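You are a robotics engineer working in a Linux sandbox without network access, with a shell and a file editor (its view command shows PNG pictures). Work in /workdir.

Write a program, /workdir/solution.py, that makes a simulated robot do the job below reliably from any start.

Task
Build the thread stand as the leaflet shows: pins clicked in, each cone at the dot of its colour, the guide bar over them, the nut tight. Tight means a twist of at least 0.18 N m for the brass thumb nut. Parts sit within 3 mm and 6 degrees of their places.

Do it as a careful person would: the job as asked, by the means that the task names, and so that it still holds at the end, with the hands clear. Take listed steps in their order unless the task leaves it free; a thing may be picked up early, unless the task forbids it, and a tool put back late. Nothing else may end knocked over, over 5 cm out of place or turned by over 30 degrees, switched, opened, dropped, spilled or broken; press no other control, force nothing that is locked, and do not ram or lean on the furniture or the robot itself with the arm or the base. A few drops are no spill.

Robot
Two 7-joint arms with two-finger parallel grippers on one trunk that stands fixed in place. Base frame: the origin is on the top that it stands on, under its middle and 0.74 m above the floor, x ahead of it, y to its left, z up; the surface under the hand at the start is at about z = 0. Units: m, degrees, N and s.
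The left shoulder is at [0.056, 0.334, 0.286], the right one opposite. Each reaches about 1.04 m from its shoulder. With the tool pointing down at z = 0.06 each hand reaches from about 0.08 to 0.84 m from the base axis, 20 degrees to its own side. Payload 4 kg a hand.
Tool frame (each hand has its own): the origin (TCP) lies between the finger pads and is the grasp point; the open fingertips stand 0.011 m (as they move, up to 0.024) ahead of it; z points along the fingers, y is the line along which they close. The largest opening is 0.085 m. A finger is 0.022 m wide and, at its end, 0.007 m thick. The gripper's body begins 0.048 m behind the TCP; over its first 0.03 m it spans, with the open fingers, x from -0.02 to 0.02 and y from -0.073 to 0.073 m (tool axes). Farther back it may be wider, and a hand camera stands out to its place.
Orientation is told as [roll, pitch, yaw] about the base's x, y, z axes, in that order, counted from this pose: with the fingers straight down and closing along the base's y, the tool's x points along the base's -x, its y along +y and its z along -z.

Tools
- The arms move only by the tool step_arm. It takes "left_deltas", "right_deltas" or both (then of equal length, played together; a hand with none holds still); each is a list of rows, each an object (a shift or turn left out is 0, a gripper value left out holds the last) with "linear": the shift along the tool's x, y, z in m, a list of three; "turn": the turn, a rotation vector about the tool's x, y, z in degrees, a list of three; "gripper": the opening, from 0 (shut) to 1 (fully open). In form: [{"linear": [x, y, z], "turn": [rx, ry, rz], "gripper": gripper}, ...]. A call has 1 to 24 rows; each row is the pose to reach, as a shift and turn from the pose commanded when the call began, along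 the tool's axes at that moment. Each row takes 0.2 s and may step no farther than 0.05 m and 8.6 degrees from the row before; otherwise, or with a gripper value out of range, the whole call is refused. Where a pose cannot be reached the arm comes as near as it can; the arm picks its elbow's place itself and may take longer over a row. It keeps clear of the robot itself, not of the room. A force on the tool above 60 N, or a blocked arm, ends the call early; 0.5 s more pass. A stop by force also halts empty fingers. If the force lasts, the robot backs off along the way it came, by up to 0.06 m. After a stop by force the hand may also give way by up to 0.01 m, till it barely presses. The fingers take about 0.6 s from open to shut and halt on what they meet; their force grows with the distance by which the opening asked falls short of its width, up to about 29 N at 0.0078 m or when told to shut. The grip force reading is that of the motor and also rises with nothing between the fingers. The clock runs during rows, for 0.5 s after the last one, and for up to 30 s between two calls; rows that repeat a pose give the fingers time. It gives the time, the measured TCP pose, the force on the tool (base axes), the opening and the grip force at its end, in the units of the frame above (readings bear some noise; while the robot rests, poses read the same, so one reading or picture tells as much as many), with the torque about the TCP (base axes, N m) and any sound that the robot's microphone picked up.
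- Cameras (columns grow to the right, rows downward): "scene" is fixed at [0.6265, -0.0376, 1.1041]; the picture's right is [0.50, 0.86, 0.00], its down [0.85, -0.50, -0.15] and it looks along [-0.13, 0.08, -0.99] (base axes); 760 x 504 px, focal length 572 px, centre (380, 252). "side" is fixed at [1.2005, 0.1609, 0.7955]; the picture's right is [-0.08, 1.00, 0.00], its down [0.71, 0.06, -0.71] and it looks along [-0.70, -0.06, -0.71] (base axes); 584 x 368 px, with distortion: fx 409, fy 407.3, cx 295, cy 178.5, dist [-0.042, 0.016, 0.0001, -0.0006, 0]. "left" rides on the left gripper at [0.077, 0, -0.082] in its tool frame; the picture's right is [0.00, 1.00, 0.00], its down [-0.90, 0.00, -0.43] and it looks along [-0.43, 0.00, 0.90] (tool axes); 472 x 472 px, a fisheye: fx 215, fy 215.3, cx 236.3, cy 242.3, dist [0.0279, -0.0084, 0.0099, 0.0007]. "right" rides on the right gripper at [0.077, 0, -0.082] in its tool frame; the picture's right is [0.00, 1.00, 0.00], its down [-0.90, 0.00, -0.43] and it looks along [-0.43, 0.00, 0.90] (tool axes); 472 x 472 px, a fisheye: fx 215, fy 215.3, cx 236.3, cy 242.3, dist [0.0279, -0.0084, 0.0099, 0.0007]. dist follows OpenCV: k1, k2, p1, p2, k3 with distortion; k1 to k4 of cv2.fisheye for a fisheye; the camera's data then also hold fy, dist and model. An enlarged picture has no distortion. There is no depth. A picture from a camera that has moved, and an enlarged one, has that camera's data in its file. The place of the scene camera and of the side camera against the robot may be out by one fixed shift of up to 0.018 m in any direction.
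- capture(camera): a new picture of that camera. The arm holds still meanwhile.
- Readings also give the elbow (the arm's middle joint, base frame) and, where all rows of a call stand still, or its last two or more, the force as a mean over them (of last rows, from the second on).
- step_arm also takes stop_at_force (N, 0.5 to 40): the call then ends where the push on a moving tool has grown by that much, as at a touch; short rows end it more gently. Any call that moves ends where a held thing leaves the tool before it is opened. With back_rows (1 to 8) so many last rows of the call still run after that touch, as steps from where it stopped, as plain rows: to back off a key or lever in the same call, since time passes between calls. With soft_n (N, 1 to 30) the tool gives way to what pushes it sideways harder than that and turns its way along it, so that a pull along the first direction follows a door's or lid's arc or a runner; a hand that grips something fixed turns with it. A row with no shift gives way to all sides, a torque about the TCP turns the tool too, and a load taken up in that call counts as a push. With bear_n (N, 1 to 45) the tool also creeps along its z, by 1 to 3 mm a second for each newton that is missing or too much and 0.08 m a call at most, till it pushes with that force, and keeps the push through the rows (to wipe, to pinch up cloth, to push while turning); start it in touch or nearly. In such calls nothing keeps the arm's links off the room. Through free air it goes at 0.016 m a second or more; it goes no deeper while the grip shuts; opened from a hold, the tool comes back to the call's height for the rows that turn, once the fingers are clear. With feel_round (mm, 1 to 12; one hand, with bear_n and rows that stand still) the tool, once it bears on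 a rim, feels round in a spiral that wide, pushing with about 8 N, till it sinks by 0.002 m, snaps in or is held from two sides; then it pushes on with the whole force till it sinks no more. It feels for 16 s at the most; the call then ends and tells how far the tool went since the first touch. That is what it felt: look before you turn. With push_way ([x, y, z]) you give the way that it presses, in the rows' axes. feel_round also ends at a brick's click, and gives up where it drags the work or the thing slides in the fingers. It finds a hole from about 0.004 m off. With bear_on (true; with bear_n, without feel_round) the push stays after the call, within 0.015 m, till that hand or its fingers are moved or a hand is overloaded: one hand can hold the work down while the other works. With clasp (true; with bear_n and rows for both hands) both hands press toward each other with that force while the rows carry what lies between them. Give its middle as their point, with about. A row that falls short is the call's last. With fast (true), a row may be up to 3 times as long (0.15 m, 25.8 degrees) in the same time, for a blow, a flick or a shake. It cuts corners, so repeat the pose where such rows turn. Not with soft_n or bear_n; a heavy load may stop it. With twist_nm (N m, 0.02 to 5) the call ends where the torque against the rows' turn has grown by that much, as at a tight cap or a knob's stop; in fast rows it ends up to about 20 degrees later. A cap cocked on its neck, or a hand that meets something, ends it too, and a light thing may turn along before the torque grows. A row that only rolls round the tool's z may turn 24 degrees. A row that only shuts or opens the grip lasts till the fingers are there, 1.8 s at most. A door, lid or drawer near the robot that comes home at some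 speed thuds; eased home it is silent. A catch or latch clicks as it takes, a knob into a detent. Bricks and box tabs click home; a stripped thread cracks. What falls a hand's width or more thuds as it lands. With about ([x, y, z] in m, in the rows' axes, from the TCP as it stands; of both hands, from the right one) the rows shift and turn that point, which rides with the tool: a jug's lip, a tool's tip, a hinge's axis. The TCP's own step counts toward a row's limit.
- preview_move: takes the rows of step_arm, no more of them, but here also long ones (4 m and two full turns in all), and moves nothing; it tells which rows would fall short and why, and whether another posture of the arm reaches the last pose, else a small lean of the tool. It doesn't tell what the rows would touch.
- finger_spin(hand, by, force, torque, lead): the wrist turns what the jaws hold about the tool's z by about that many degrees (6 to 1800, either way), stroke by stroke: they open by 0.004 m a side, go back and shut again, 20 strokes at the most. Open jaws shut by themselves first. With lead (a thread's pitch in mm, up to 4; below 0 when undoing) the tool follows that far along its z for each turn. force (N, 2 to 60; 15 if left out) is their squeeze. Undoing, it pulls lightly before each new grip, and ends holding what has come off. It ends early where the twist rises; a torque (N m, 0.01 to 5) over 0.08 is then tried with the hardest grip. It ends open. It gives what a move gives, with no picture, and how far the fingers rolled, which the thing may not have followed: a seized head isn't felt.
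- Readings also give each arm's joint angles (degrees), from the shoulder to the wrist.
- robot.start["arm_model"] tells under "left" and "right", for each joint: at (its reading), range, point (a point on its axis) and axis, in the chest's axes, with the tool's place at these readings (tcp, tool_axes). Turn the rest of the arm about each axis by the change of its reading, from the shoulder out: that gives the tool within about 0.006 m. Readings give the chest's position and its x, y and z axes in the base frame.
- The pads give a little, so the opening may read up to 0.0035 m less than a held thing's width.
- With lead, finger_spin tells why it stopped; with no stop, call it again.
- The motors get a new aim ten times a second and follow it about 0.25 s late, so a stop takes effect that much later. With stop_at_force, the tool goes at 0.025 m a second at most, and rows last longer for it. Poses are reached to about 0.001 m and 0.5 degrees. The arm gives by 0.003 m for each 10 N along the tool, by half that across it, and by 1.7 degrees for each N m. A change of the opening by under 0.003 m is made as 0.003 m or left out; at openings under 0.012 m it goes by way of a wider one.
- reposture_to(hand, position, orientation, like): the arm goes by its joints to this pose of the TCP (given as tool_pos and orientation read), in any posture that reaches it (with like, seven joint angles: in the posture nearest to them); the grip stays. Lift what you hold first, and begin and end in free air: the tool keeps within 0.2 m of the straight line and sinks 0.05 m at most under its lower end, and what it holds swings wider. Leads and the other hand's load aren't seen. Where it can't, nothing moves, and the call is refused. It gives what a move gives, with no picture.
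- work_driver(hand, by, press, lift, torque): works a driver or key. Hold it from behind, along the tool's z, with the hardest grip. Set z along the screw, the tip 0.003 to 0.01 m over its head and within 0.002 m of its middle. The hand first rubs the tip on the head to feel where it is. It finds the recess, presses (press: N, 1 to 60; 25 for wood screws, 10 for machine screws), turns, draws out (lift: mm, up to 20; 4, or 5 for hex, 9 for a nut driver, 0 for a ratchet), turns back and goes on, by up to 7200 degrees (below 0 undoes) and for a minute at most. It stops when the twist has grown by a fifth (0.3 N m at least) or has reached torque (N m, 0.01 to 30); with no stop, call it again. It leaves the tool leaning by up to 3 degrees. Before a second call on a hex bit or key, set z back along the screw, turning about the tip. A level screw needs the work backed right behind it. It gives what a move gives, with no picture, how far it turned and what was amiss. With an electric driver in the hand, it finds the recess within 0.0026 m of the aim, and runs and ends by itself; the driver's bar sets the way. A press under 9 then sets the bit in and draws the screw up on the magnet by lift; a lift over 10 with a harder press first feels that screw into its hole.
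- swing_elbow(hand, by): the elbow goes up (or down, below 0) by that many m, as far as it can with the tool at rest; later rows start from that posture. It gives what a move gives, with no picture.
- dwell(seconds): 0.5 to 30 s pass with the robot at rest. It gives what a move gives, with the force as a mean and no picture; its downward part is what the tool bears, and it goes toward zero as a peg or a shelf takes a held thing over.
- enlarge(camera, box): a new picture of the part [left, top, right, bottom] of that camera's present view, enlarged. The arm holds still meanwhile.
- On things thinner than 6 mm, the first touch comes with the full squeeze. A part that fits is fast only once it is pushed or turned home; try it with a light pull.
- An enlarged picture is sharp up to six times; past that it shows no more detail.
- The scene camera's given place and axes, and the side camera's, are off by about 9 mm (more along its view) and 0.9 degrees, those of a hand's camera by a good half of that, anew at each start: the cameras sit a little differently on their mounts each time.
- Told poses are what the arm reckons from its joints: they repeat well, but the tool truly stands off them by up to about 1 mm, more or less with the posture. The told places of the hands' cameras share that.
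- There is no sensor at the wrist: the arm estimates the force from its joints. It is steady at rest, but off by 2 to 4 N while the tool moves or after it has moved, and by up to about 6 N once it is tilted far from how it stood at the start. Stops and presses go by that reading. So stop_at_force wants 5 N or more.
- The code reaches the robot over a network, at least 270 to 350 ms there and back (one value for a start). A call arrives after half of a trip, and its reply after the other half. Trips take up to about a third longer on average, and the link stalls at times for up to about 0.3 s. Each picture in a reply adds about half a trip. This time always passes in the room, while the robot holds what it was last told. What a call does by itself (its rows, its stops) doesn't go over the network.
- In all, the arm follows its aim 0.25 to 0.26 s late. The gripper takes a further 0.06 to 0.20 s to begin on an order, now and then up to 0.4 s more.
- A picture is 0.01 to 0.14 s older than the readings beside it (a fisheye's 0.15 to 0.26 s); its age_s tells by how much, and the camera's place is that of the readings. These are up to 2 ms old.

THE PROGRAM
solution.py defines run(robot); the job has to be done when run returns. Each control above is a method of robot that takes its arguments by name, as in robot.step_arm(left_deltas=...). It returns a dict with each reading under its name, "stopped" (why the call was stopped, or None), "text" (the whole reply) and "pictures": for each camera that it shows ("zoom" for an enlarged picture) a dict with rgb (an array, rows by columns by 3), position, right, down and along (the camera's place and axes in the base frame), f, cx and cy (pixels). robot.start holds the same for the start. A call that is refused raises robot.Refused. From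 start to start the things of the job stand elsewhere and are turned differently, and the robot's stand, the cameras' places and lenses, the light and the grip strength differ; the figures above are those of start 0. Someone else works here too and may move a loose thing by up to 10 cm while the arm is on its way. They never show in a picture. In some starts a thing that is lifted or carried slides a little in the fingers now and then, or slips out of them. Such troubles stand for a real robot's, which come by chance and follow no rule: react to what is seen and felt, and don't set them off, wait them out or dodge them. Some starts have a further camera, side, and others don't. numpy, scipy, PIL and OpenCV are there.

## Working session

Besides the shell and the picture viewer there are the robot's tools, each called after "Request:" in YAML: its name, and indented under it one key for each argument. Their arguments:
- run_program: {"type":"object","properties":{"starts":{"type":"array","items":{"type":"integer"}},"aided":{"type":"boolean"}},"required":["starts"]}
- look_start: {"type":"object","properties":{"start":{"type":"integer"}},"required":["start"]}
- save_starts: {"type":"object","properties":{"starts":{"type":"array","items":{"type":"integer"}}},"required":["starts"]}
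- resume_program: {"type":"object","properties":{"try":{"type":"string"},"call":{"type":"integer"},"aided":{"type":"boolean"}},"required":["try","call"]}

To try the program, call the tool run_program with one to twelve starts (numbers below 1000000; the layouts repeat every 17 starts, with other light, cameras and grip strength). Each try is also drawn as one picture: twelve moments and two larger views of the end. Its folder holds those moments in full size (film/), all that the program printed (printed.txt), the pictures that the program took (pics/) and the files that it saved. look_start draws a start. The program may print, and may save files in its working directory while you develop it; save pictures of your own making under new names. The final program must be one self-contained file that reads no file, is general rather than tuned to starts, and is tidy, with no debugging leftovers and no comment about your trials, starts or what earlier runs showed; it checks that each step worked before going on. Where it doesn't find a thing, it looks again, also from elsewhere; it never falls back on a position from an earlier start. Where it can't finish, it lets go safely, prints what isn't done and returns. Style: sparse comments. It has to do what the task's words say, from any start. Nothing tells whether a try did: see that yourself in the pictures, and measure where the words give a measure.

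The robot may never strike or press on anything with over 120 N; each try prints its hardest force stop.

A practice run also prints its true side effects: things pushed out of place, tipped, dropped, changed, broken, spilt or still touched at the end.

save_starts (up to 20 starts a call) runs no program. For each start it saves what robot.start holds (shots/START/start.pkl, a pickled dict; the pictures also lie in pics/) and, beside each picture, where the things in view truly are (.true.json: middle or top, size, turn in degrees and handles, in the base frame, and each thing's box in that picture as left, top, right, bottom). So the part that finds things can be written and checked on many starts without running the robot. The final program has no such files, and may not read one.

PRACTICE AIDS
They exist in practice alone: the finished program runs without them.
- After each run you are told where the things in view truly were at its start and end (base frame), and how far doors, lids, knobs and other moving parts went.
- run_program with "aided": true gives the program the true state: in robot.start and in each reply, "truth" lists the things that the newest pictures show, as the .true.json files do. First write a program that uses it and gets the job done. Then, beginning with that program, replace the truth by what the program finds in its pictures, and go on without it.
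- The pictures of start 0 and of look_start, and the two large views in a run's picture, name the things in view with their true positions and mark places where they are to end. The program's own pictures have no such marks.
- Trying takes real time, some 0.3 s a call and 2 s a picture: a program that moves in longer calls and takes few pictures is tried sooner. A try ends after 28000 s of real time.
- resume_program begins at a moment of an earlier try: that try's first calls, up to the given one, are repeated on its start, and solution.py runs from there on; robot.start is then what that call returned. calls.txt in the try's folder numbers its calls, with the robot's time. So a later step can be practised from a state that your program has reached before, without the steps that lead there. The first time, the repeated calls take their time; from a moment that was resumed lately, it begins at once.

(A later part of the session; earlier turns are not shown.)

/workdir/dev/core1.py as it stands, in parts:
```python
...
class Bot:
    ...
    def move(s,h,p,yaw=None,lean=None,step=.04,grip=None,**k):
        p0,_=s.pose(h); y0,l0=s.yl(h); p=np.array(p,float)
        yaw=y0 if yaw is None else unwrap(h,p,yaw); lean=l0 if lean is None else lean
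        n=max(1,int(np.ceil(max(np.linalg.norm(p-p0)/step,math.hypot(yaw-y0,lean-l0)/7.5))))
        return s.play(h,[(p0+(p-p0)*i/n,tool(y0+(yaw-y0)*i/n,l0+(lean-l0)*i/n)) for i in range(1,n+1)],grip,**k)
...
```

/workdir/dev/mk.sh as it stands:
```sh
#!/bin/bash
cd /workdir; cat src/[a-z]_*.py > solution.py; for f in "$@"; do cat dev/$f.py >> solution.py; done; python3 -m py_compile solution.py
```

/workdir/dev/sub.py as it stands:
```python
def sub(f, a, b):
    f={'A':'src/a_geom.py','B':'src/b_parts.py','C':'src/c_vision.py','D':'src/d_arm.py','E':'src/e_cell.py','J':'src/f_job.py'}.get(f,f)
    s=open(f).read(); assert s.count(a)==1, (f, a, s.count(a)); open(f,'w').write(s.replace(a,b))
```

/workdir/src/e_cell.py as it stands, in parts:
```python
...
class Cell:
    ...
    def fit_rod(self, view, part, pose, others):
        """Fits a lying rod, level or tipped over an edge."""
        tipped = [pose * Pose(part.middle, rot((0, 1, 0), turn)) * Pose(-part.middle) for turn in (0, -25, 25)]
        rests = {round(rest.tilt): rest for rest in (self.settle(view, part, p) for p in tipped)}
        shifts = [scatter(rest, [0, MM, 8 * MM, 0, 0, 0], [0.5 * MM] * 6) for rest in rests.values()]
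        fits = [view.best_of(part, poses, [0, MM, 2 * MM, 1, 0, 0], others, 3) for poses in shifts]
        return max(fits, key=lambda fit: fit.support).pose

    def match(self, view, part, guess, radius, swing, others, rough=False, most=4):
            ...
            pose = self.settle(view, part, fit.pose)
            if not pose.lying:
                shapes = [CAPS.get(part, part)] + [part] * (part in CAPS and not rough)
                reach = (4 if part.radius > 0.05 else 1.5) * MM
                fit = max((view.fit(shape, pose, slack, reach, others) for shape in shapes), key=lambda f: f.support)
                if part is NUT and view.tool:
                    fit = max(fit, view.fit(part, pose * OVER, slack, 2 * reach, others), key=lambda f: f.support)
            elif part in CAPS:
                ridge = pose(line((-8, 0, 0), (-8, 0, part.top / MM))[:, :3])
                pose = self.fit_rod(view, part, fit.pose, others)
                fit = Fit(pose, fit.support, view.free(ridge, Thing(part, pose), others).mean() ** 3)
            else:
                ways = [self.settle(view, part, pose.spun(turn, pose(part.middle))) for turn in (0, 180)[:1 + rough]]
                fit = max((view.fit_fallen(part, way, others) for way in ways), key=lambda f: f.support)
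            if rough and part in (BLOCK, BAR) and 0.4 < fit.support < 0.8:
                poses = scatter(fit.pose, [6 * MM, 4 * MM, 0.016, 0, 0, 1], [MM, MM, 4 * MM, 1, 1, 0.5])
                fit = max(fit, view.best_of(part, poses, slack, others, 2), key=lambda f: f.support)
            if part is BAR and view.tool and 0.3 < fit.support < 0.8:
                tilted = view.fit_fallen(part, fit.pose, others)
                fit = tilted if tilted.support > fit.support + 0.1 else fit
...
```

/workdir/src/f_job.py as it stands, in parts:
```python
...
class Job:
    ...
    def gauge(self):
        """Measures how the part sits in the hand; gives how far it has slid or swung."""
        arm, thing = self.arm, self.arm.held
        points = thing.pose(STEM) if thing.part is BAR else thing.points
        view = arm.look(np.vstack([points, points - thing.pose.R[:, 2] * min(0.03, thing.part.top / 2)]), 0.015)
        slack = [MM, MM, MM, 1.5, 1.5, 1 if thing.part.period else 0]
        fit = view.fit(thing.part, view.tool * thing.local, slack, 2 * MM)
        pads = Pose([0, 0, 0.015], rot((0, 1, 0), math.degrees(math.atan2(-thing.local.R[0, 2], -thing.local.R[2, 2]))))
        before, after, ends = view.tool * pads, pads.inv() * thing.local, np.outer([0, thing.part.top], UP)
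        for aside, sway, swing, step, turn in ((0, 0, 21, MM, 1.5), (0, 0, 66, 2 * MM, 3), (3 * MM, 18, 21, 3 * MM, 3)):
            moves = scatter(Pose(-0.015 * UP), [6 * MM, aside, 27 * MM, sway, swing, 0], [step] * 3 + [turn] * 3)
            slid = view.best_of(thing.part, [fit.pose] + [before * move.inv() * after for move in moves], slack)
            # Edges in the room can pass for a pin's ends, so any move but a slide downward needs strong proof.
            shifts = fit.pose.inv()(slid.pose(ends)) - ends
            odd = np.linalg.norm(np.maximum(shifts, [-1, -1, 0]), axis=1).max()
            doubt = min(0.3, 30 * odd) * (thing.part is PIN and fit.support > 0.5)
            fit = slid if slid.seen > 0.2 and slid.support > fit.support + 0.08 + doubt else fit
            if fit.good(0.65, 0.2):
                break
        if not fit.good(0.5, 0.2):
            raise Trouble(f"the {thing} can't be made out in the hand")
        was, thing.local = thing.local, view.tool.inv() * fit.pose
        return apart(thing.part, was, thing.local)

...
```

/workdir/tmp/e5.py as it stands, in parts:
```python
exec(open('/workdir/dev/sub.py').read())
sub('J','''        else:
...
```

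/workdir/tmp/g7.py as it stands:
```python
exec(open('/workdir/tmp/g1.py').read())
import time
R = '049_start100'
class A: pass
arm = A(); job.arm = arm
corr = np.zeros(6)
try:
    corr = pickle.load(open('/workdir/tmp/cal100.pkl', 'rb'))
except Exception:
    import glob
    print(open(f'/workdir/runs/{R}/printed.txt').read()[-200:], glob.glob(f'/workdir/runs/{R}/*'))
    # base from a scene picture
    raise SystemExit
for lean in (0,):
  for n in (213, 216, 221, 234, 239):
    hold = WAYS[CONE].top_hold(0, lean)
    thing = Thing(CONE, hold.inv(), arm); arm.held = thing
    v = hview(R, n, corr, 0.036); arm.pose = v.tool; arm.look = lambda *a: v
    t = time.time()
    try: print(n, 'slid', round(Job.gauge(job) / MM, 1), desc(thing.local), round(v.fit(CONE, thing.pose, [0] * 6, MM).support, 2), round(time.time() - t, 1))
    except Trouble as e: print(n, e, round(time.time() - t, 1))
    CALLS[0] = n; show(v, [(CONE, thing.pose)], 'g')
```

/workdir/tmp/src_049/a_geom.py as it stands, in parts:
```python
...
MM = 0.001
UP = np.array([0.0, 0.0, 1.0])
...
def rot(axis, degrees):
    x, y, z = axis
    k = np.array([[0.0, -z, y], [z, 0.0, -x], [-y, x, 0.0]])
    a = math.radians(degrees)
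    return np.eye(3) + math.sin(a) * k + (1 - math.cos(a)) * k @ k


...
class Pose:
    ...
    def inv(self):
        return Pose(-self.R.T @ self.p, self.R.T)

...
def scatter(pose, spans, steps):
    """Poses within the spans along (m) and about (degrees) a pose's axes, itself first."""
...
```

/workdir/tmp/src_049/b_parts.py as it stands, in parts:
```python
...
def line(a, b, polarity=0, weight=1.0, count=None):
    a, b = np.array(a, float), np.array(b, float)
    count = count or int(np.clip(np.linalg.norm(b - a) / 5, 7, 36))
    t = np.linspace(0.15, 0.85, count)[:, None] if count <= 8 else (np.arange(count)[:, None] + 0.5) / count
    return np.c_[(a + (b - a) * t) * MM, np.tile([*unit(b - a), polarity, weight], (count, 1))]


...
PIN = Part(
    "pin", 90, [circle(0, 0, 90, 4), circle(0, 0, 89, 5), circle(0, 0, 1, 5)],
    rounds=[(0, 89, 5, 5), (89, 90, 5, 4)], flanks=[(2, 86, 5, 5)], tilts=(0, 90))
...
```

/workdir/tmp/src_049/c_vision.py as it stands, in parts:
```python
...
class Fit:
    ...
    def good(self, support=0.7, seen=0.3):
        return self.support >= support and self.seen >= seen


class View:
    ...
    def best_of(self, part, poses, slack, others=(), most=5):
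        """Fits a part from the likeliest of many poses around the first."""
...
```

```bash
cd /workdir && python3 - <<'E'
exec(open('dev/sub.py').read())
s = open('src/f_job.py').read()
a = s.index("        fit = view.fit(thing.part, view.tool * thing.local, slack, 2 * MM)\n")
b = s.index("            if fit.good(0.65, 0.2):\n                break\n        if not fit.good(0.5, 0.2):")
s = s[:a] + '''        fit = plain = view.fit(thing.part, view.tool * thing.local, slack, 2 * MM)
        pads = Pose([0, 0, 0.015], rot((0, 1, 0), math.degrees(math.atan2(-thing.local.R[0, 2], -thing.local.R[2, 2]))))
        before, after, ends = view.tool * pads, pads.inv() * thing.local, np.outer([0, thing.part.top], UP)

        def merit(fit):
            """Edges in the room can pass for a pin's ends, so any move but a slide downward needs strong proof."""
            odd = np.linalg.norm(np.maximum(plain.pose.inv()(fit.pose(ends)) - ends, [-1, -1, 0]), axis=1).max()
            doubt = min(0.3, 30 * odd) * (thing.part is PIN and plain.support > 0.5)
            return fit.support + 0.08 if fit is plain else (fit.support - doubt) * (fit.seen > 0.2)

        for aside, sway, swing, step, turn in ((0, 0, 21, MM, 1.5), (0, 0, 66, 2 * MM, 3), (3 * MM, 18, 21, 3 * MM, 3)):
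            moves = scatter(Pose(-0.015 * UP), [6 * MM, aside, 27 * MM, sway, swing, 0], [step] * 3 + [turn] * 3)
            poses = [fit.pose] + [before * move.inv() * after for move in moves]
            fit = max(fit, view.best_of(thing.part, poses, slack), key=merit)
''' + s[b:]
open('src/f_job.py', 'w').write(s)
sub('E', '''                ridge = pose(line((-8, 0, 0), (-8, 0, part.top / MM))[:, :3])
                pose = self.fit_rod(view, part, fit.pose, others)
''', '''                pose = self.fit_rod(view, part, fit.pose, others)
                ridge = pose(line((-8, 0, 0), (-8, 0, part.top / MM))[:, :3])
''')
E
awk 'length>120' src/*.py; python3 tmp/g7.py;  (timeout 500 python3 tmp/g6.py 0 > tmp/o1.txt 2>&1 &) ; timeout 500 python3 tmp/g6.py 1 > tmp/o2.txt 2>&1; sleep 8; wc -l tmp/o1.txt tmp/o2.txt; grep -h MOVED tmp/o1.txt tmp/o2.txt | sort -n | cut -c1-150
```

```text
213 slid 44.4 foot [ 22.9  10.8 109.9] swing 12.4 side -8.2 tcp at z 112.7 off [-1.1 -5.2  1. ] 0.9 7.9
216 slid 44.3 foot [ 22.9  10.7 109.9] swing 12.4 side -8.1 tcp at z 112.6 off [-1.1 -5.2  1. ] 0.82 9.5
221 slid 44.4 foot [ 23.   10.7 109.9] swing 12.4 side -8.1 tcp at z 112.6 off [-1.  -5.2  1. ] 0.9 8.6
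234 slid 46.7 foot [ 28.   11.1 108.2] swing 15.3 side -8.3 tcp at z 112.2 off [-1.2 -5.   1.1] 0.7 6.2
239 slid 46.7 foot [ 28.   11.1 108.2] swing 15.2 side -8.2 tcp at z 112.2 off [-1.1 -5.   1.1] 0.74 6.4
   91 tmp/o1.txt
   90 tmp/o2.txt
  181 total
36 032_start39 62 lean 0  plain 0.43 [1.   0.16 0.68] MOVED 2.1 0.70 [1.   0.55 0.79] foot [-1.2 -0.3 68.5] swing 0.6 side -0.3 tcp at z 68.5 off 
40 032_start40 94 lean 0  plain 0.37 [0.4  0.24 0.77] MOVED 23.3 0.86 [1.   0.82 0.88] foot [-0.4  0.3 91.4] swing -0.2 side 0.1 tcp at z 91.4 off 
41 032_start40 97 lean 0 again plain 0.33 [0.33 0.23 0.41] MOVED 23.6 0.87 [1.   0.79 0.85] foot [-0.4  0.3 91.5] swing -0.2 side 0.0 tcp at z 91.5 of
83 036_start54 62 lean 0  plain 0.74 [0.29 0.82 0.94] MOVED 1.0 0.89 [1.   0.84 0.94] foot [-1.6  0.2 68.5] swing -0.5 side 0.1 tcp at z 68.5 off 
88 036_start56 38 lean 0  plain 0.38 [0.36 0.26 0.74] MOVED 26.0 0.88 [1.   0.78 0.96] foot [ 0.3  0.2 93.8] swing 0.3 side -0.1 tcp at z 93.8 off 
89 036_start56 41 lean 0 again plain 0.46 [0.36 0.3  0.76] MOVED 25.7 0.92 [1.   0.89 0.92] foot [ 0.4  0.1 93.7] swing 0.3 side -0.1 tcp at z 93.7 of
103 038_start60 87 lean 0  plain 0.50 [1.   0.23 0.65] MOVED 2.3 0.78 [1.   0.78 0.58] foot [ 1.3 -0.6 66.4] swing 0.9 side -0.3 tcp at z 66.4 off 
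112 038_start63 90 lean 0  plain 0.40 [0.87 0.19 0.65] MOVED 1.5 0.76 [0.87 0.78 0.59] foot [ 0.3  0.2 69.2] swing -0.1 side 0.0 tcp at z 69.2 off 
122 038_start67 37 lean 0  plain 0.43 [1.   0.11 0.81] MOVED 4.8 0.91 [1.   0.95 0.72] foot [ 2.1  0.3 63.6] swing 0.5 side 0.1 tcp at z 63.6 off [
123 038_start67 67 lean 0  plain 0.42 [1.   0.13 0.75] MOVED 5.2 0.80 [1.   0.77 0.78] foot [ 2.3  0.3 63.6] swing 0.1 side 0.1 tcp at z 63.6 off [
124 038_start67 92 lean 0  plain 0.40 [1.   0.11 0.76] MOVED 4.0 0.86 [1.   0.88 0.67] foot [ 1.2  0.3 64.1] swing 0.1 side 0.1 tcp at z 64.1 off [
149 039_start76 63 lean 0  plain 0.37 [0.29 0.24 0.65] MOVED 23.4 0.86 [1.   0.83 0.83] foot [-0.5 -0.2 91.2] swing 0.3 side -0.1 tcp at z 91.2 off 
155 039_start77 90 lean 0  plain 0.62 [0.14 0.84 0.38] MOVED 2.0 0.85 [1.   0.87 0.65] foot [-2.1 -0.1 68.2] swing -1.1 side 0.0 tcp at z 68.3 off 
156 039_start78 37 lean 0  plain 0.56 [0.07 0.79 0.42] MOVED 2.7 0.87 [1.   0.81 0.81] foot [-2.5  0.1 69.2] swing -0.3 side -0.1 tcp at z 69.2 off
157 039_start78 61 lean 0  plain 0.58 [0.07 0.81 0.42] MOVED 3.0 0.77 [1.   0.81 0.63] foot [-2.5 -0.  70.1] swing 0.1 side 0.0 tcp at z 70.1 off [
172 046_start88 41 lean 0  plain 0.61 [0.07 0.77 0.67] MOVED 1.9 0.80 [0.93 0.8  0.62] foot [-1.8  0.2 69. ] swing -0.1 side 0.0 tcp at z 69.0 off 
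177 049_start102 137 lean -25  plain 0.42 [0.21 0.33 0.67] MOVED 14.8 0.73 [0.29 0.95 0.56] foot [23.2 -0.2 49.7] swing 29.2 side -0.3 tcp at z 54.7 o
```

```bash
cd /workdir && timeout 500 python3 tmp/g2.py 2>&1 | tail -7; dev/mk.sh && awk 'length>120' solution.py; python3 -m pyflakes solution.py 2>&1 | head; grep -n "print(\|open(\|truth\|pickle" solution.py; mkdir -p tmp/src_050 && cp src/*.py tmp/src_050/
```

```text
116 0.5116279069767442 0.8113207547169812 [ 323.78 -153.42    6.07] 2.4271492873648906 foot [27.4  1.2 61.9] swing 27.2 side -0.5 tcp at z 67.5 off [-3.4  0.6  1.8]
122 plain from first 0.58 0.67 foot [28.1 -0.2 62. ] swing 27.0 side -0.3 tcp at z 68.0 off [-2.8 -0.6  1.4]
122 slid 0.9 foot [28.1 -0.2 62. ] swing 27.0 side -0.3 tcp at z 68.0 off [-2.8 -0.6  1.4] 0.59
125 plain from first 0.62 0.67 foot [28.3 -0.2 61.9] swing 27.3 side -0.3 tcp at z 68.0 off [-2.8 -0.5  1.4]
125 slid 0.4 foot [28.4 -0.2 61.8] swing 27.3 side -0.3 tcp at z 68.0 off [-2.8 -0.5  1.4] 0.63
137 plain from first 0.58 0.68 foot [27.6 -0.  61.8] swing 26.6 side -0.5 tcp at z 67.6 off [-2.7 -0.6  1.4]
137 slid 1.1 foot [27.8 -0.1 61.6] swing 26.4 side -0.4 tcp at z 67.5 off [-2.3 -0.6  1.1] 0.59
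python3.13: No module named pyflakes
1962:                print(f"Trouble with the {step}: {trouble}.")
2033:        print(f"Not finished: {trouble}.")
2034:        print("Not done:", ", ".join(map(str, job.steps)) or ("setting the mast upright" if job.done else "all steps"))
```

Request:
run_program:
  starts: [105,106,107,108,109,110,111,112,113,114,115,116]

```text
start 105: the program ran to its end; ended at 806 s after 315 calls; force stops 0; side effects: none; picture: runs/050_start105/film.png
truly, at the start (base frame, m): thread stand base middle [0.402, 0.132, 0.024], turned -108.0 degrees; cone holder middle [0.558, 0.017, 0.025], turned 90.0 degrees; red thread cone middle [0.65, 0.493, 0.053], turned -15.0 degrees; cone holder middle [0.491, 0.476, 0.025], turned 52.0 degrees; yellow thread cone middle [0.419, 0.39, 0.053], turned -100.0 degrees; cone holder middle [0.759, 0.406, 0.025], turned 77.0 degrees; blue thread cone middle [0.539, 0.3, 0.053], turned 125.0 degrees; square mast middle [0.319, -0.063, 0.127], turned 61.0 degrees; thread guide bar middle [0.137, -0.038, 0.019], turned 54.0 degrees; spool pin middle [0.248, -0.192, 0.051], turned 61.0 degrees; spool pin middle [0.271, -0.151, 0.051], turned 61.0 degrees; spool pin middle [0.294, -0.11, 0.051], turned 61.0 degrees; brass thumb nut middle [0.439, -0.047, 0.008], turned -108.0 degrees; black thread cone middle [0.612, 0.35, 0.053], turned 45.0 degrees; thread stand leaflet middle [0.292, 0.5, 0.133], turned 45.0 degrees; pin block middle [0.284, -0.126, 0.013], turned 61.0 degrees
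truly, at the end (base frame, m): thread stand base middle [0.402, 0.132, 0.024], turned -108.0 degrees; cone holder middle [0.408, 0.212, 0.045], turned 100.0 degrees; red thread cone middle [0.408, 0.212, 0.078], turned 98.0 degrees; cone holder middle [0.36, 0.064, 0.045], turned 130.0 degrees; yellow thread cone middle [0.383, 0.138, 0.078], turned -168.0 degrees; cone holder middle [0.384, 0.138, 0.045], turned -131.0 degrees; blue thread cone middle [0.36, 0.065, 0.078], turned -3.0 degrees; square mast middle [0.444, 0.119, 0.143], turned -108.0 degrees; thread guide bar middle [0.415, 0.129, 0.25], turned -109.0 degrees; spool pin middle [0.407, 0.212, 0.051], turned 132.0 degrees; spool pin middle [0.384, 0.138, 0.051], turned -168.0 degrees; spool pin middle [0.36, 0.064, 0.051], turned -126.0 degrees; brass thumb nut middle [0.443, 0.119, 0.263], turned -160.0 degrees; thread stand leaflet middle [0.293, 0.5, 0.133], turned 46.0 degrees

start 106: the program ran to its end; ended at 894 s after 359 calls; force stops 0; side effects: none; picture: runs/050_start106/film.png
truly, at the start (base frame, m): thread stand base middle [0.342, 0.156, 0.024], turned 164.0 degrees; cone holder middle [0.683, 0.293, 0.025], turned 162.0 degrees; red thread cone middle [0.757, 0.418, 0.053], turned 63.0 degrees; cone holder middle [0.729, 0.215, 0.025], turned 37.0 degrees; yellow thread cone middle [0.496, 0.428, 0.053], turned -68.0 degrees; cone holder middle [0.609, 0.459, 0.025], turned 171.0 degrees; blue thread cone middle [0.578, 0.183, 0.053], turned -15.0 degrees; square mast middle [0.379, -0.077, 0.127], turned 48.0 degrees; thread guide bar middle [0.195, -0.04, 0.019], turned 32.0 degrees; spool pin middle [0.28, -0.186, 0.051], turned 48.0 degrees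; spool pin middle [0.312, -0.151, 0.051], turned 48.0 degrees; spool pin middle [0.343, -0.116, 0.051], turned 48.0 degrees; brass thumb nut middle [0.556, 0.076, 0.008], turned 129.0 degrees; black thread cone middle [0.612, 0.35, 0.053], turned 45.0 degrees; thread stand leaflet middle [0.423, 0.589, 0.133], turned 49.0 degrees; pin block middle [0.33, -0.13, 0.013], turned 48.0 degrees
truly, at the end (base frame, m): thread stand base middle [0.342, 0.156, 0.024], turned 164.0 degrees; cone holder middle [0.348, 0.174, 0.045], turned -7.0 degrees; red thread cone middle [0.423, 0.152, 0.078], turned 167.0 degrees; cone holder middle [0.423, 0.152, 0.045], turned 101.0 degrees; yellow thread cone middle [0.348, 0.174, 0.078], turned 176.0 degrees; cone holder middle [0.273, 0.195, 0.045], turned 176.0 degrees; blue thread cone middle [0.273, 0.195, 0.078], turned 129.0 degrees; square mast middle [0.33, 0.112, 0.143], turned -107.0 degrees; thread guide bar middle [0.338, 0.141, 0.25], turned 163.0 degrees; spool pin middle [0.422, 0.152, 0.051], turned 44.0 degrees; spool pin middle [0.347, 0.174, 0.051], turned -56.0 degrees; spool pin middle [0.272, 0.195, 0.051], turned 124.0 degrees; brass thumb nut middle [0.33, 0.112, 0.263], turned -19.0 degrees; thread stand leaflet middle [0.423, 0.589, 0.133], turned 49.0 degrees

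start 107: the program ran to its end; ended at 1252 s after 495 calls; force stops 0; side effects: none; picture: runs/050_start107/film.png
truly, at the start (base frame, m): thread stand base middle [0.352, 0.125, 0.024], turned 179.0 degrees; cone holder middle [0.641, 0.151, 0.025], turned -83.0 degrees; red thread cone middle [0.687, 0.362, 0.053], turned 43.0 degrees; cone holder middle [0.84, 0.355, 0.025], turned -76.0 degrees; yellow thread cone middle [0.503, 0.402, 0.053], turned -136.0 degrees; cone holder middle [0.582, 0.039, 0.025], turned -109.0 degrees; blue thread cone middle [0.495, 0.269, 0.053], turned 24.0 degrees; square mast middle [0.438, -0.101, 0.127], turned 41.0 degrees; thread guide bar middle [0.107, -0.056, 0.019], turned 47.0 degrees; spool pin middle [0.327, -0.197, 0.051], turned 41.0 degrees; spool pin middle [0.363, -0.166, 0.051], turned 41.0 degrees; spool pin middle [0.398, -0.135, 0.051], turned 41.0 degrees; brass thumb nut middle [0.469, -0.038, 0.008], turned -81.0 degrees; thread stand leaflet middle [0.308, 0.478, 0.133], turned 45.0 degrees; black thread cone middle [0.612, 0.279, 0.053], turned 45.0 degrees; pin block middle [0.384, -0.148, 0.013], turned 41.0 degrees
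truly, at the end (base frame, m): thread stand base middle [0.352, 0.125, 0.024], turned 179.0 degrees; cone holder middle [0.43, 0.143, 0.045], turned -73.0 degrees; red thread cone middle [0.43, 0.142, 0.078], turned -97.0 degrees; cone holder middle [0.275, 0.145, 0.045], turned 44.0 degrees; yellow thread cone middle [0.354, 0.144, 0.078], turned 3.0 degrees; cone holder middle [0.353, 0.143, 0.045], turned 171.0 degrees; blue thread cone middle [0.276, 0.145, 0.078], turned -172.0 degrees; square mast middle [0.352, 0.079, 0.143], turned -91.0 degrees; thread guide bar middle [0.353, 0.109, 0.25], turned 178.0 degrees; spool pin middle [0.431, 0.143, 0.051], turned 21.0 degrees; spool pin middle [0.353, 0.144, 0.051], turned -141.0 degrees; spool pin middle [0.275, 0.144, 0.051], turned 141.0 degrees; brass thumb nut middle [0.352, 0.079, 0.262], turned 134.0 degrees; thread stand leaflet middle [0.312, 0.477, 0.133], turned 46.0 degrees
Trouble with the pin: the pin does not click in.
Trouble with the pin: the pin is not between the fingers.
Trouble with the pin: the pin is not between the fingers.
Trouble with the cone holder: the cone holder is not between the fingers.
Trouble with the red cone: the red cone slipped out of the fingers.
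Trouble with the nut: the hand met something on its way down to the nut.

start 108: the program ran to its end; ended at 917 s after 366 calls; force stops 0; side effects: none; picture: runs/050_start108/film.png
truly, at the start (base frame, m): thread stand base middle [0.485, 0.149, 0.024], turned 129.0 degrees; cone holder middle [0.671, 0.247, 0.025], turned -25.0 degrees; red thread cone middle [0.777, 0.444, 0.053], turned 160.0 degrees; cone holder middle [0.618, 0.493, 0.025], turned 4.0 degrees; yellow thread cone middle [0.487, 0.403, 0.053], turned 73.0 degrees; cone holder middle [0.83, 0.332, 0.025], turned 12.0 degrees; blue thread cone middle [0.563, 0.267, 0.053], turned 61.0 degrees; square mast middle [0.356, -0.091, 0.127], turned 37.0 degrees; thread guide bar middle [0.259, 0.071, 0.019], turned 65.0 degrees; spool pin middle [0.239, -0.18, 0.051], turned 37.0 degrees; spool pin middle [0.276, -0.151, 0.051], turned 37.0 degrees; spool pin middle [0.314, -0.123, 0.051], turned 37.0 degrees; brass thumb nut middle [0.442, -0.01, 0.008], turned -6.0 degrees; thread stand leaflet middle [0.356, 0.523, 0.133], turned 47.0 degrees; black thread cone middle [0.612, 0.35, 0.053], turned 45.0 degrees; pin block middle [0.299, -0.134, 0.013], turned 37.0 degrees
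truly, at the end (base frame, m): thread stand base middle [0.485, 0.149, 0.024], turned 129.0 degrees; cone holder middle [0.549, 0.1, 0.045], turned 143.0 degrees; red thread cone middle [0.549, 0.1, 0.078], turned -111.0 degrees; cone holder middle [0.5, 0.161, 0.045], turned -28.0 degrees; yellow thread cone middle [0.499, 0.161, 0.078], turned -100.0 degrees; cone holder middle [0.451, 0.221, 0.045], turned -120.0 degrees; blue thread cone middle [0.452, 0.221, 0.078], turned 170.0 degrees; square mast middle [0.449, 0.12, 0.143], turned -143.0 degrees; thread guide bar middle [0.473, 0.138, 0.25], turned 126.0 degrees; spool pin middle [0.548, 0.1, 0.051], turned -131.0 degrees; spool pin middle [0.5, 0.161, 0.051], turned -91.0 degrees; spool pin middle [0.451, 0.221, 0.051], turned 105.0 degrees; brass thumb nut middle [0.449, 0.12, 0.262], turned 167.0 degrees; thread stand leaflet middle [0.356, 0.523, 0.133], turned 47.0 degrees
Trouble with the yellow cone: the yellow cone slipped out of the fingers.

start 109: the program ran to its end; ended at 873 s after 335 calls; force stops 0; side effects: none; picture: runs/050_start109/film.png
truly, at the start (base frame, m): thread stand base middle [0.343, 0.129, 0.024], turned 142.0 degrees; cone holder middle [0.574, 0.17, 0.025], turned 13.0 degrees; red thread cone middle [0.571, 0.475, 0.053], turned 113.0 degrees; cone holder middle [0.701, 0.476, 0.025], turned 37.0 degrees; yellow thread cone middle [0.523, 0.374, 0.053], turned 121.0 degrees; cone holder middle [0.798, 0.333, 0.025], turned -32.0 degrees; blue thread cone middle [0.453, 0.239, 0.053], turned 72.0 degrees; square mast middle [0.334, -0.076, 0.127], turned 43.0 degrees; thread guide bar middle [0.195, -0.011, 0.019], turned 30.0 degrees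; spool pin middle [0.226, -0.175, 0.051], turned 43.0 degrees; spool pin middle [0.26, -0.143, 0.051], turned 43.0 degrees; spool pin middle [0.295, -0.111, 0.051], turned 43.0 degrees; brass thumb nut middle [0.487, 0.041, 0.008], turned 46.0 degrees; pin block middle [0.281, -0.124, 0.013], turned 43.0 degrees; thread stand leaflet middle [0.304, 0.55, 0.133], turned 43.0 degrees; black thread cone middle [0.612, 0.35, 0.053], turned 45.0 degrees
truly, at the end (base frame, m): thread stand base middle [0.343, 0.129, 0.024], turned 142.0 degrees; cone holder middle [0.416, 0.096, 0.045], turned -72.0 degrees; red thread cone middle [0.415, 0.095, 0.078], turned 74.0 degrees; cone holder middle [0.293, 0.192, 0.045], turned 139.0 degrees; yellow thread cone middle [0.355, 0.144, 0.078], turned -177.0 degrees; cone holder middle [0.354, 0.143, 0.045], turned 30.0 degrees; blue thread cone middle [0.294, 0.192, 0.078], turned 113.0 degrees; square mast middle [0.314, 0.093, 0.143], turned -130.0 degrees; thread guide bar middle [0.334, 0.116, 0.25], turned 140.0 degrees; spool pin middle [0.416, 0.095, 0.051], turned -88.0 degrees; spool pin middle [0.354, 0.144, 0.051], turned -70.0 degrees; spool pin middle [0.293, 0.192, 0.051], turned 155.0 degrees; brass thumb nut middle [0.314, 0.093, 0.263], turned -112.0 degrees; thread stand leaflet middle [0.304, 0.55, 0.133], turned 43.0 degrees
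Trouble with the cone holder: the cone holder slipped out of the fingers.

start 110: the program ran to its end; ended at 825 s after 319 calls; force stops 0; side effects: none; picture: runs/050_start110/film.png
truly, at the start (base frame, m): thread stand base middle [0.363, 0.103, 0.024], turned -45.0 degrees; cone holder middle [0.692, 0.162, 0.025], turned 7.0 degrees; red thread cone middle [0.72, 0.298, 0.053], turned 18.0 degrees; cone holder middle [0.39, 0.272, 0.025], turned 31.0 degrees; yellow thread cone middle [0.481, 0.219, 0.053], turned -100.0 degrees; cone holder middle [0.565, 0.375, 0.025], turned 65.0 degrees; blue thread cone middle [0.583, 0.147, 0.053], turned -139.0 degrees; square mast middle [0.372, -0.085, 0.127], turned 53.0 degrees; thread guide bar middle [0.148, -0.013, 0.019], turned 37.0 degrees; spool pin middle [0.284, -0.203, 0.051], turned 53.0 degrees; spool pin middle [0.312, -0.165, 0.051], turned 53.0 degrees; spool pin middle [0.34, -0.128, 0.051], turned 53.0 degrees; brass thumb nut middle [0.517, -0.015, 0.008], turned 26.0 degrees; pin block middle [0.329, -0.143, 0.013], turned 53.0 degrees; black thread cone middle [0.612, 0.279, 0.053], turned 45.0 degrees; thread stand leaflet middle [0.368, 0.511, 0.133], turned 41.0 degrees
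truly, at the end (base frame, m): thread stand base middle [0.363, 0.103, 0.024], turned -45.0 degrees; cone holder middle [0.295, 0.145, 0.045], turned -178.0 degrees; red thread cone middle [0.295, 0.144, 0.078], turned 113.0 degrees; cone holder middle [0.35, 0.089, 0.045], turned -55.0 degrees; yellow thread cone middle [0.35, 0.089, 0.078], turned -25.0 degrees; cone holder middle [0.404, 0.034, 0.045], turned -140.0 degrees; blue thread cone middle [0.404, 0.034, 0.078], turned 95.0 degrees; square mast middle [0.395, 0.135, 0.143], turned 43.0 degrees; thread guide bar middle [0.373, 0.114, 0.25], turned -47.0 degrees; spool pin middle [0.295, 0.145, 0.051], turned -166.0 degrees; spool pin middle [0.35, 0.089, 0.051], turned 94.0 degrees; spool pin middle [0.404, 0.034, 0.051], turned 74.0 degrees; brass thumb nut middle [0.395, 0.134, 0.263], turned 10.0 degrees; thread stand leaflet middle [0.368, 0.511, 0.133], turned 41.0 degrees

start 111: the program ran to its end; ended at 821 s after 323 calls; force stops 0; side effects: none; picture: runs/050_start111/film.png
truly, at the start (base frame, m): thread stand base middle [0.398, 0.223, 0.024], turned -63.0 degrees; cone holder middle [0.545, 0.07, 0.025], turned -19.0 degrees; red thread cone middle [0.758, 0.435, 0.053], turned 50.0 degrees; cone holder middle [0.595, 0.156, 0.025], turned -8.0 degrees; yellow thread cone middle [0.585, 0.444, 0.053], turned 149.0 degrees; cone holder middle [0.781, 0.308, 0.025], turned -15.0 degrees; blue thread cone middle [0.555, 0.285, 0.053], turned -38.0 degrees; square mast middle [0.339, -0.048, 0.127], turned 37.0 degrees; thread guide bar middle [0.194, 0.079, 0.019], turned 53.0 degrees; spool pin middle [0.222, -0.136, 0.051], turned 37.0 degrees; spool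 pin middle [0.259, -0.108, 0.051], turned 37.0 degrees; spool pin middle [0.297, -0.08, 0.051], turned 37.0 degrees; brass thumb nut middle [0.51, -0.001, 0.008], turned -35.0 degrees; pin block middle [0.282, -0.091, 0.013], turned 37.0 degrees; thread stand leaflet middle [0.36, 0.58, 0.133], turned 39.0 degrees; wooden rest middle [0.2, 0.074, 0.007], turned 53.0 degrees
truly, at the end (base frame, m): thread stand base middle [0.398, 0.223, 0.024], turned -63.0 degrees; cone holder middle [0.381, 0.215, 0.045], turned -162.0 degrees; red thread cone middle [0.345, 0.283, 0.078], turned -100.0 degrees; cone holder middle [0.346, 0.284, 0.045], turned -31.0 degrees; yellow thread cone middle [0.381, 0.215, 0.078], turned -174.0 degrees; cone holder middle [0.416, 0.145, 0.045], turned 61.0 degrees; blue thread cone middle [0.416, 0.146, 0.078], turned -161.0 degrees; square mast middle [0.438, 0.244, 0.143], turned 26.0 degrees; thread guide bar middle [0.41, 0.23, 0.25], turned -65.0 degrees; spool pin middle [0.346, 0.284, 0.051], turned 176.0 degrees; spool pin middle [0.381, 0.215, 0.051], turned 77.0 degrees; spool pin middle [0.416, 0.145, 0.051], turned -87.0 degrees; brass thumb nut middle [0.437, 0.243, 0.263], turned -48.0 degrees; thread stand leaflet middle [0.36, 0.58, 0.133], turned 39.0 degrees

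start 112: the program ran to its end; ended at 943 s after 356 calls; force stops 0; side effects: none; picture: runs/050_start112/film.png
truly, at the start (base frame, m): thread stand base middle [0.374, 0.206, 0.024], turned 108.0 degrees; cone holder middle [0.687, 0.266, 0.025], turned -63.0 degrees; red thread cone middle [0.688, 0.479, 0.053], turned -152.0 degrees; cone holder middle [0.518, 0.05, 0.025], turned -36.0 degrees; yellow thread cone middle [0.529, 0.409, 0.053], turned -102.0 degrees; cone holder middle [0.789, 0.45, 0.025], turned -36.0 degrees; blue thread cone middle [0.602, 0.221, 0.053], turned 62.0 degrees; square mast middle [0.345, -0.056, 0.127], turned 63.0 degrees; thread guide bar middle [0.129, 0.11, 0.019], turned 58.0 degrees; spool pin middle [0.277, -0.187, 0.051], turned 63.0 degrees; spool pin middle [0.299, -0.145, 0.051], turned 63.0 degrees; spool pin middle [0.321, -0.103, 0.051], turned 63.0 degrees; brass thumb nut middle [0.444, 0.014, 0.008], turned 25.0 degrees; black thread cone middle [0.612, 0.35, 0.053], turned 45.0 degrees; pin block middle [0.312, -0.12, 0.013], turned 63.0 degrees; thread stand leaflet middle [0.339, 0.557, 0.133], turned 42.0 degrees
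truly, at the end (base frame, m): thread stand base middle [0.374, 0.206, 0.024], turned 108.0 degrees; cone holder middle [0.392, 0.212, 0.045], turned -114.0 degrees; red thread cone middle [0.416, 0.137, 0.078], turned 176.0 degrees; cone holder middle [0.417, 0.138, 0.045], turned -28.0 degrees; yellow thread cone middle [0.392, 0.212, 0.078], turned -34.0 degrees; cone holder middle [0.368, 0.286, 0.045], turned 160.0 degrees; blue thread cone middle [0.367, 0.286, 0.078], turned 131.0 degrees; square mast middle [0.331, 0.191, 0.143], turned -163.0 degrees; thread guide bar middle [0.359, 0.2, 0.25], turned 106.0 degrees; spool pin middle [0.417, 0.138, 0.051], turned 48.0 degrees; spool pin middle [0.392, 0.212, 0.051], turned 148.0 degrees; spool pin middle [0.367, 0.286, 0.052], turned -152.0 degrees; brass thumb nut middle [0.331, 0.191, 0.262], turned -166.0 degrees; thread stand leaflet middle [0.339, 0.557, 0.133], turned 42.0 degrees

start 113: the program ran to its end; ended at 2872 s after 1036 calls; force stops 0; side effects: none; picture: runs/050_start113/film.png
truly, at the start (base frame, m): thread stand base middle [0.362, 0.141, 0.024], turned 41.0 degrees; cone holder middle [0.268, 0.24, 0.025], turned -13.0 degrees; red thread cone middle [0.564, 0.49, 0.053], turned -37.0 degrees; cone holder middle [0.489, 0.066, 0.025], turned 178.0 degrees; yellow thread cone middle [0.462, 0.419, 0.053], turned 4.0 degrees; cone holder middle [0.684, 0.402, 0.025], turned 114.0 degrees; blue thread cone middle [0.558, 0.214, 0.053], turned 13.0 degrees; square mast middle [0.302, -0.089, 0.127], turned 33.0 degrees; thread guide bar middle [0.116, -0.041, 0.019], turned 45.0 degrees; spool pin middle [0.178, -0.169, 0.051], turned 33.0 degrees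; spool pin middle [0.218, -0.144, 0.051], turned 33.0 degrees; spool pin middle [0.257, -0.118, 0.051], turned 33.0 degrees; brass thumb nut middle [0.396, 0.013, 0.008], turned -126.0 degrees; black thread cone middle [0.541, 0.35, 0.053], turned 45.0 degrees; thread stand leaflet middle [0.32, 0.548, 0.133], turned 47.0 degrees; pin block middle [0.241, -0.128, 0.013], turned 33.0 degrees
truly, at the end (base frame, m): thread stand base middle [0.362, 0.141, 0.024], turned 41.0 degrees; cone holder middle [0.268, 0.24, 0.025], turned -13.0 degrees; red thread cone middle [0.564, 0.49, 0.053], turned -37.0 degrees; cone holder middle [0.489, 0.066, 0.025], turned 178.0 degrees; yellow thread cone middle [0.462, 0.419, 0.053], turned 4.0 degrees; cone holder middle [0.684, 0.402, 0.025], turned 114.0 degrees; blue thread cone middle [0.558, 0.214, 0.053], turned 13.0 degrees; square mast middle [0.302, -0.09, 0.127], turned 33.0 degrees; thread guide bar middle [0.116, -0.041, 0.019], turned 45.0 degrees; spool pin middle [0.317, 0.074, 0.051], turned -149.0 degrees; spool pin middle [0.325, 0.084, 0.025], turned -100.0 degrees; spool pin middle [0.258, -0.118, 0.051], turned 33.0 degrees; brass thumb nut middle [0.396, 0.013, 0.008], turned -126.0 degrees; thread stand leaflet middle [0.32, 0.548, 0.133], turned 47.0 degrees
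Trouble with the pin: the pin is not in its hole.
Trouble with the pin: the pin is nowhere to be seen.
Trouble with the pin: the pin is nowhere to be seen.
Trouble with the pin: the pin is nowhere to be seen.
Trouble with the pin: the pin is nowhere to be seen.
Trouble with the pin: the pin is nowhere to be seen.
Trouble with the pin: the pin is nowhere to be seen.
Trouble with the pin: the pin is nowhere to be seen.
Trouble with the pin: the pin is nowhere to be seen.
Trouble with the pin: the pin is nowhere to be seen.
Trouble with the pin: the pin is nowhere to be seen.
Trouble with the pin: the pin is nowhere to be seen.
Not finished: the pin could not be fitted.
Not done: pin, pin, cone holder, cone holder, cone holder, red cone, yellow cone, blue cone, mast, guide bar, nut

start 114: the program ran to its end; ended at 784 s after 308 calls; force stops 0; side effects: none; picture: runs/050_start114/film.png
truly, at the start (base frame, m): thread stand base middle [0.399, 0.164, 0.024], turned 52.0 degrees; cone holder middle [0.564, 0.107, 0.025], turned -21.0 degrees; red thread cone middle [0.743, 0.487, 0.053], turned -156.0 degrees; cone holder middle [0.275, 0.307, 0.025], turned -48.0 degrees; yellow thread cone middle [0.459, 0.412, 0.053], turned -69.0 degrees; cone holder middle [0.682, 0.28, 0.025], turned -18.0 degrees; blue thread cone middle [0.631, 0.162, 0.053], turned 129.0 degrees; square mast middle [0.339, -0.098, 0.127], turned 34.0 degrees; thread guide bar middle [0.164, 0.059, 0.019], turned 47.0 degrees; spool pin middle [0.217, -0.18, 0.051], turned 34.0 degrees; spool pin middle [0.256, -0.154, 0.051], turned 34.0 degrees; spool pin middle [0.295, -0.127, 0.051], turned 34.0 degrees; brass thumb nut middle [0.516, 0.016, 0.008],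 turned 66.0 degrees; black thread cone middle [0.612, 0.35, 0.053], turned 45.0 degrees; thread stand leaflet middle [0.319, 0.564, 0.133], turned 45.0 degrees; pin block middle [0.279, -0.138, 0.013], turned 34.0 degrees
truly, at the end (base frame, m): thread stand base middle [0.399, 0.164, 0.024], turned 52.0 degrees; cone holder middle [0.463, 0.214, 0.045], turned -9.0 degrees; red thread cone middle [0.367, 0.092, 0.078], turned -80.0 degrees; cone holder middle [0.367, 0.091, 0.045], turned -36.0 degrees; yellow thread cone middle [0.415, 0.153, 0.078], turned -58.0 degrees; cone holder middle [0.415, 0.153, 0.045], turned -7.0 degrees; blue thread cone middle [0.462, 0.214, 0.078], turned -179.0 degrees; square mast middle [0.363, 0.193, 0.143], turned 140.0 degrees; thread guide bar middle [0.386, 0.174, 0.25], turned 50.0 degrees; spool pin middle [0.366, 0.091, 0.052], turned -97.0 degrees; spool pin middle [0.414, 0.153, 0.051], turned -168.0 degrees; spool pin middle [0.463, 0.214, 0.051], turned 93.0 degrees; brass thumb nut middle [0.363, 0.193, 0.262], turned 164.0 degrees; thread stand leaflet middle [0.319, 0.564, 0.133], turned 45.0 degrees

start 115: the program ran to its end; ended at 932 s after 356 calls; force stops 0; side effects: none; picture: runs/050_start115/film.png
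truly, at the start (base frame, m): thread stand base middle [0.411, 0.148, 0.024], turned 45.0 degrees; cone holder middle [0.274, 0.221, 0.025], turned -65.0 degrees; red thread cone middle [0.708, 0.53, 0.053], turned -59.0 degrees; cone holder middle [0.698, 0.409, 0.025], turned 146.0 degrees; yellow thread cone middle [0.488, 0.361, 0.053], turned -73.0 degrees; cone holder middle [0.682, 0.255, 0.025], turned -42.0 degrees; blue thread cone middle [0.56, 0.281, 0.053], turned -62.0 degrees; square mast middle [0.307, -0.067, 0.127], turned 61.0 degrees; thread guide bar middle [0.133, 0.125, 0.019], turned 13.0 degrees; spool pin middle [0.236, -0.195, 0.051], turned 61.0 degrees; spool pin middle [0.259, -0.154, 0.051], turned 61.0 degrees; spool pin middle [0.282, -0.113, 0.051], turned 61.0 degrees; brass thumb nut middle [0.519, 0.08, 0.008], turned -27.0 degrees; pin block middle [0.273, -0.13, 0.013], turned 61.0 degrees; thread stand leaflet middle [0.355, 0.541, 0.133], turned 50.0 degrees; black thread cone middle [0.612, 0.35, 0.053], turned 45.0 degrees
truly, at the end (base frame, m): thread stand base middle [0.411, 0.148, 0.024], turned 45.0 degrees; cone holder middle [0.369, 0.079, 0.045], turned -161.0 degrees; red thread cone middle [0.37, 0.078, 0.078], turned 46.0 degrees; cone holder middle [0.48, 0.189, 0.045], turned 31.0 degrees; yellow thread cone middle [0.424, 0.134, 0.078], turned 72.0 degrees; cone holder middle [0.424, 0.134, 0.045], turned 3.0 degrees; blue thread cone middle [0.479, 0.189, 0.078], turned -57.0 degrees; square mast middle [0.378, 0.18, 0.143], turned 133.0 degrees; thread guide bar middle [0.398, 0.158, 0.25], turned 42.0 degrees; spool pin middle [0.369, 0.079, 0.051], turned -75.0 degrees; spool pin middle [0.424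, 0.134, 0.051], turned -175.0 degrees; spool pin middle [0.479, 0.189, 0.051], turned 88.0 degrees; brass thumb nut middle [0.378, 0.18, 0.262], turned 61.0 degrees; thread stand leaflet middle [0.355, 0.541, 0.133], turned 50.0 degrees

start 116: the program ran to its end; ended at 815 s after 321 calls; force stops 0; side effects: none; picture: runs/050_start116/film.png
truly, at the start (base frame, m): thread stand base middle [0.335, 0.125, 0.024], turned -36.0 degrees; cone holder middle [0.369, 0.274, 0.025], turned 138.0 degrees; red thread cone middle [0.664, 0.448, 0.053], turned -11.0 degrees; cone holder middle [0.729, 0.261, 0.025], turned 141.0 degrees; yellow thread cone middle [0.529, 0.398, 0.053], turned 16.0 degrees; cone holder middle [0.784, 0.383, 0.025], turned 155.0 degrees; blue thread cone middle [0.52, 0.279, 0.053], turned 48.0 degrees; square mast middle [0.328, -0.068, 0.127], turned 60.0 degrees; thread guide bar middle [0.184, -0.042, 0.019], turned 43.0 degrees; spool pin middle [0.253, -0.195, 0.051], turned 60.0 degrees; spool pin middle [0.277, -0.154, 0.051], turned 60.0 degrees; spool pin middle [0.301, -0.114, 0.051], turned 60.0 degrees; brass thumb nut middle [0.449, -0.052, 0.008], turned 43.0 degrees; thread stand leaflet middle [0.339, 0.568, 0.133], turned 38.0 degrees; pin block middle [0.291, -0.13, 0.013], turned 60.0 degrees; wooden rest middle [0.19, -0.047, 0.007], turned 43.0 degrees
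truly, at the end (base frame, m): thread stand base middle [0.335, 0.125, 0.024], turned -36.0 degrees; cone holder middle [0.261, 0.155, 0.045], turned 94.0 degrees; red thread cone middle [0.261, 0.157, 0.078], turned 173.0 degrees; cone holder middle [0.325, 0.109, 0.045], turned -155.0 degrees; yellow thread cone middle [0.324, 0.11, 0.078], turned -40.0 degrees; cone holder middle [0.387, 0.064, 0.045], turned 2.0 degrees; blue thread cone middle [0.386, 0.064, 0.078], turned 12.0 degrees; square mast middle [0.362, 0.162, 0.143], turned 54.0 degrees; thread guide bar middle [0.344, 0.138, 0.25], turned -38.0 degrees; spool pin middle [0.261, 0.155, 0.051], turned 84.0 degrees; spool pin middle [0.324, 0.109, 0.051], turned -96.0 degrees; spool pin middle [0.387, 0.064, 0.051], turned 25.0 degrees; brass thumb nut middle [0.362, 0.162, 0.262], turned 52.0 degrees; thread stand leaflet middle [0.339, 0.568, 0.133], turned 38.0 degrees
```

```bash
cd /workdir; diff <(cat src/[a-z]_*.py) solution.py && echo same; sed -n 28,100p runs/050_start113/calls.txt | tr '\n' ';'; echo; ls runs/050_start113/pics | grep png | head -50 | tr '\n' ' '
```

```text
same
28 100.7 s step_arm;29 102.3 s swing_elbow;30 103.3 s step_arm;31 103.6 s enlarge;32 104.4 s enlarge;33 105.6 s step_arm;34 109.2 s step_arm;35 109.5 s enlarge;36 111.2 s step_arm;37 112.6 s step_arm;38 118.9 s step_arm;39 121.5 s step_arm;40 121.8 s enlarge;41 123.3 s enlarge;42 124.5 s step_arm;43 126.3 s step_arm;44 127.5 s step_arm;45 129.6 s step_arm;46 130.6 s step_arm;47 131.6 s step_arm;48 133.6 s step_arm;49 135.3 s step_arm;50 135.6 s enlarge;51 137.6 s step_arm;52 138.6 s step_arm;53 140.4 s step_arm;54 142.0 s step_arm;55 142.9 s step_arm;56 143.2 s enlarge;57 149.5 s step_arm;58 152.1 s step_arm;59 152.4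 s enlarge;60 153.1 s enlarge;61 154.3 s step_arm;62 157.8 s step_arm;63 158.1 s enlarge;64 159.9 s step_arm;65 161.3 s step_arm;66 167.7 s step_arm;67 170.6 s step_arm;68 170.9 s enlarge;69 172.5 s enlarge;70 173.7 s step_arm;71 175.3 s step_arm;72 176.5 s step_arm;73 178.5 s step_arm;74 179.4 s step_arm;75 180.6 s step_arm;76 182.6 s step_arm;77 184.2 s step_arm;78 184.5 s enlarge;79 186.5 s step_arm;80 191.5 s step_arm;81 192.5 s step_arm;82 194.5 s step_arm;83 196.3 s step_arm;84 197.3 s step_arm;85 197.6 s enlarge;86 203.1 s step_arm;87 203.4 s enlarge;88 203.9 s enlarge;89 206.5 s step_arm;90 210.9 s step_arm;91 212.3 s step_arm;92 214.1 s step_arm;93 219.2 s step_arm;94 219.5 s enlarge;95 222.9 s step_arm;96 223.2 s enlarge;97 229.2 s step_arm;98 229.5 s enlarge;99 234.1 s step_arm;100 234.4 s enlarge;
000_left.png 000_right.png 000_scene.png 000_side.png 006_zoom.png 007_zoom.png 009_zoom.png 014_zoom.png 017_zoom.png 019_zoom.png 024_zoom.png 029_zoom.png 032_zoom.png 034_zoom.png 037_zoom.png 042_zoom.png 043_zoom.png 047_zoom.png 053_zoom.png 054_zoom.png 065_zoom.png 072_zoom.png 076_zoom.png 077_zoom.png 081_zoom.png 087_zoom.png 088_zoom.png 098_zoom.png 1000_zoom.png 1001_zoom.png 1002_zoom.png 1003_zoom.png 1004_zoom.png 1006_zoom.png 1009_zoom.png 1011_zoom.png 1013_zoom.png 1015_zoom.png 1017_zoom.png 1019_zoom.png 1023_zoom.png 1025_zoom.png 1029_zoom.png 1031_zoom.png 1032_zoom.png 1034_zoom.png 1035_zoom.png 1040_zoom.png 1041_zoom.png 1042_zoom.png 
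```

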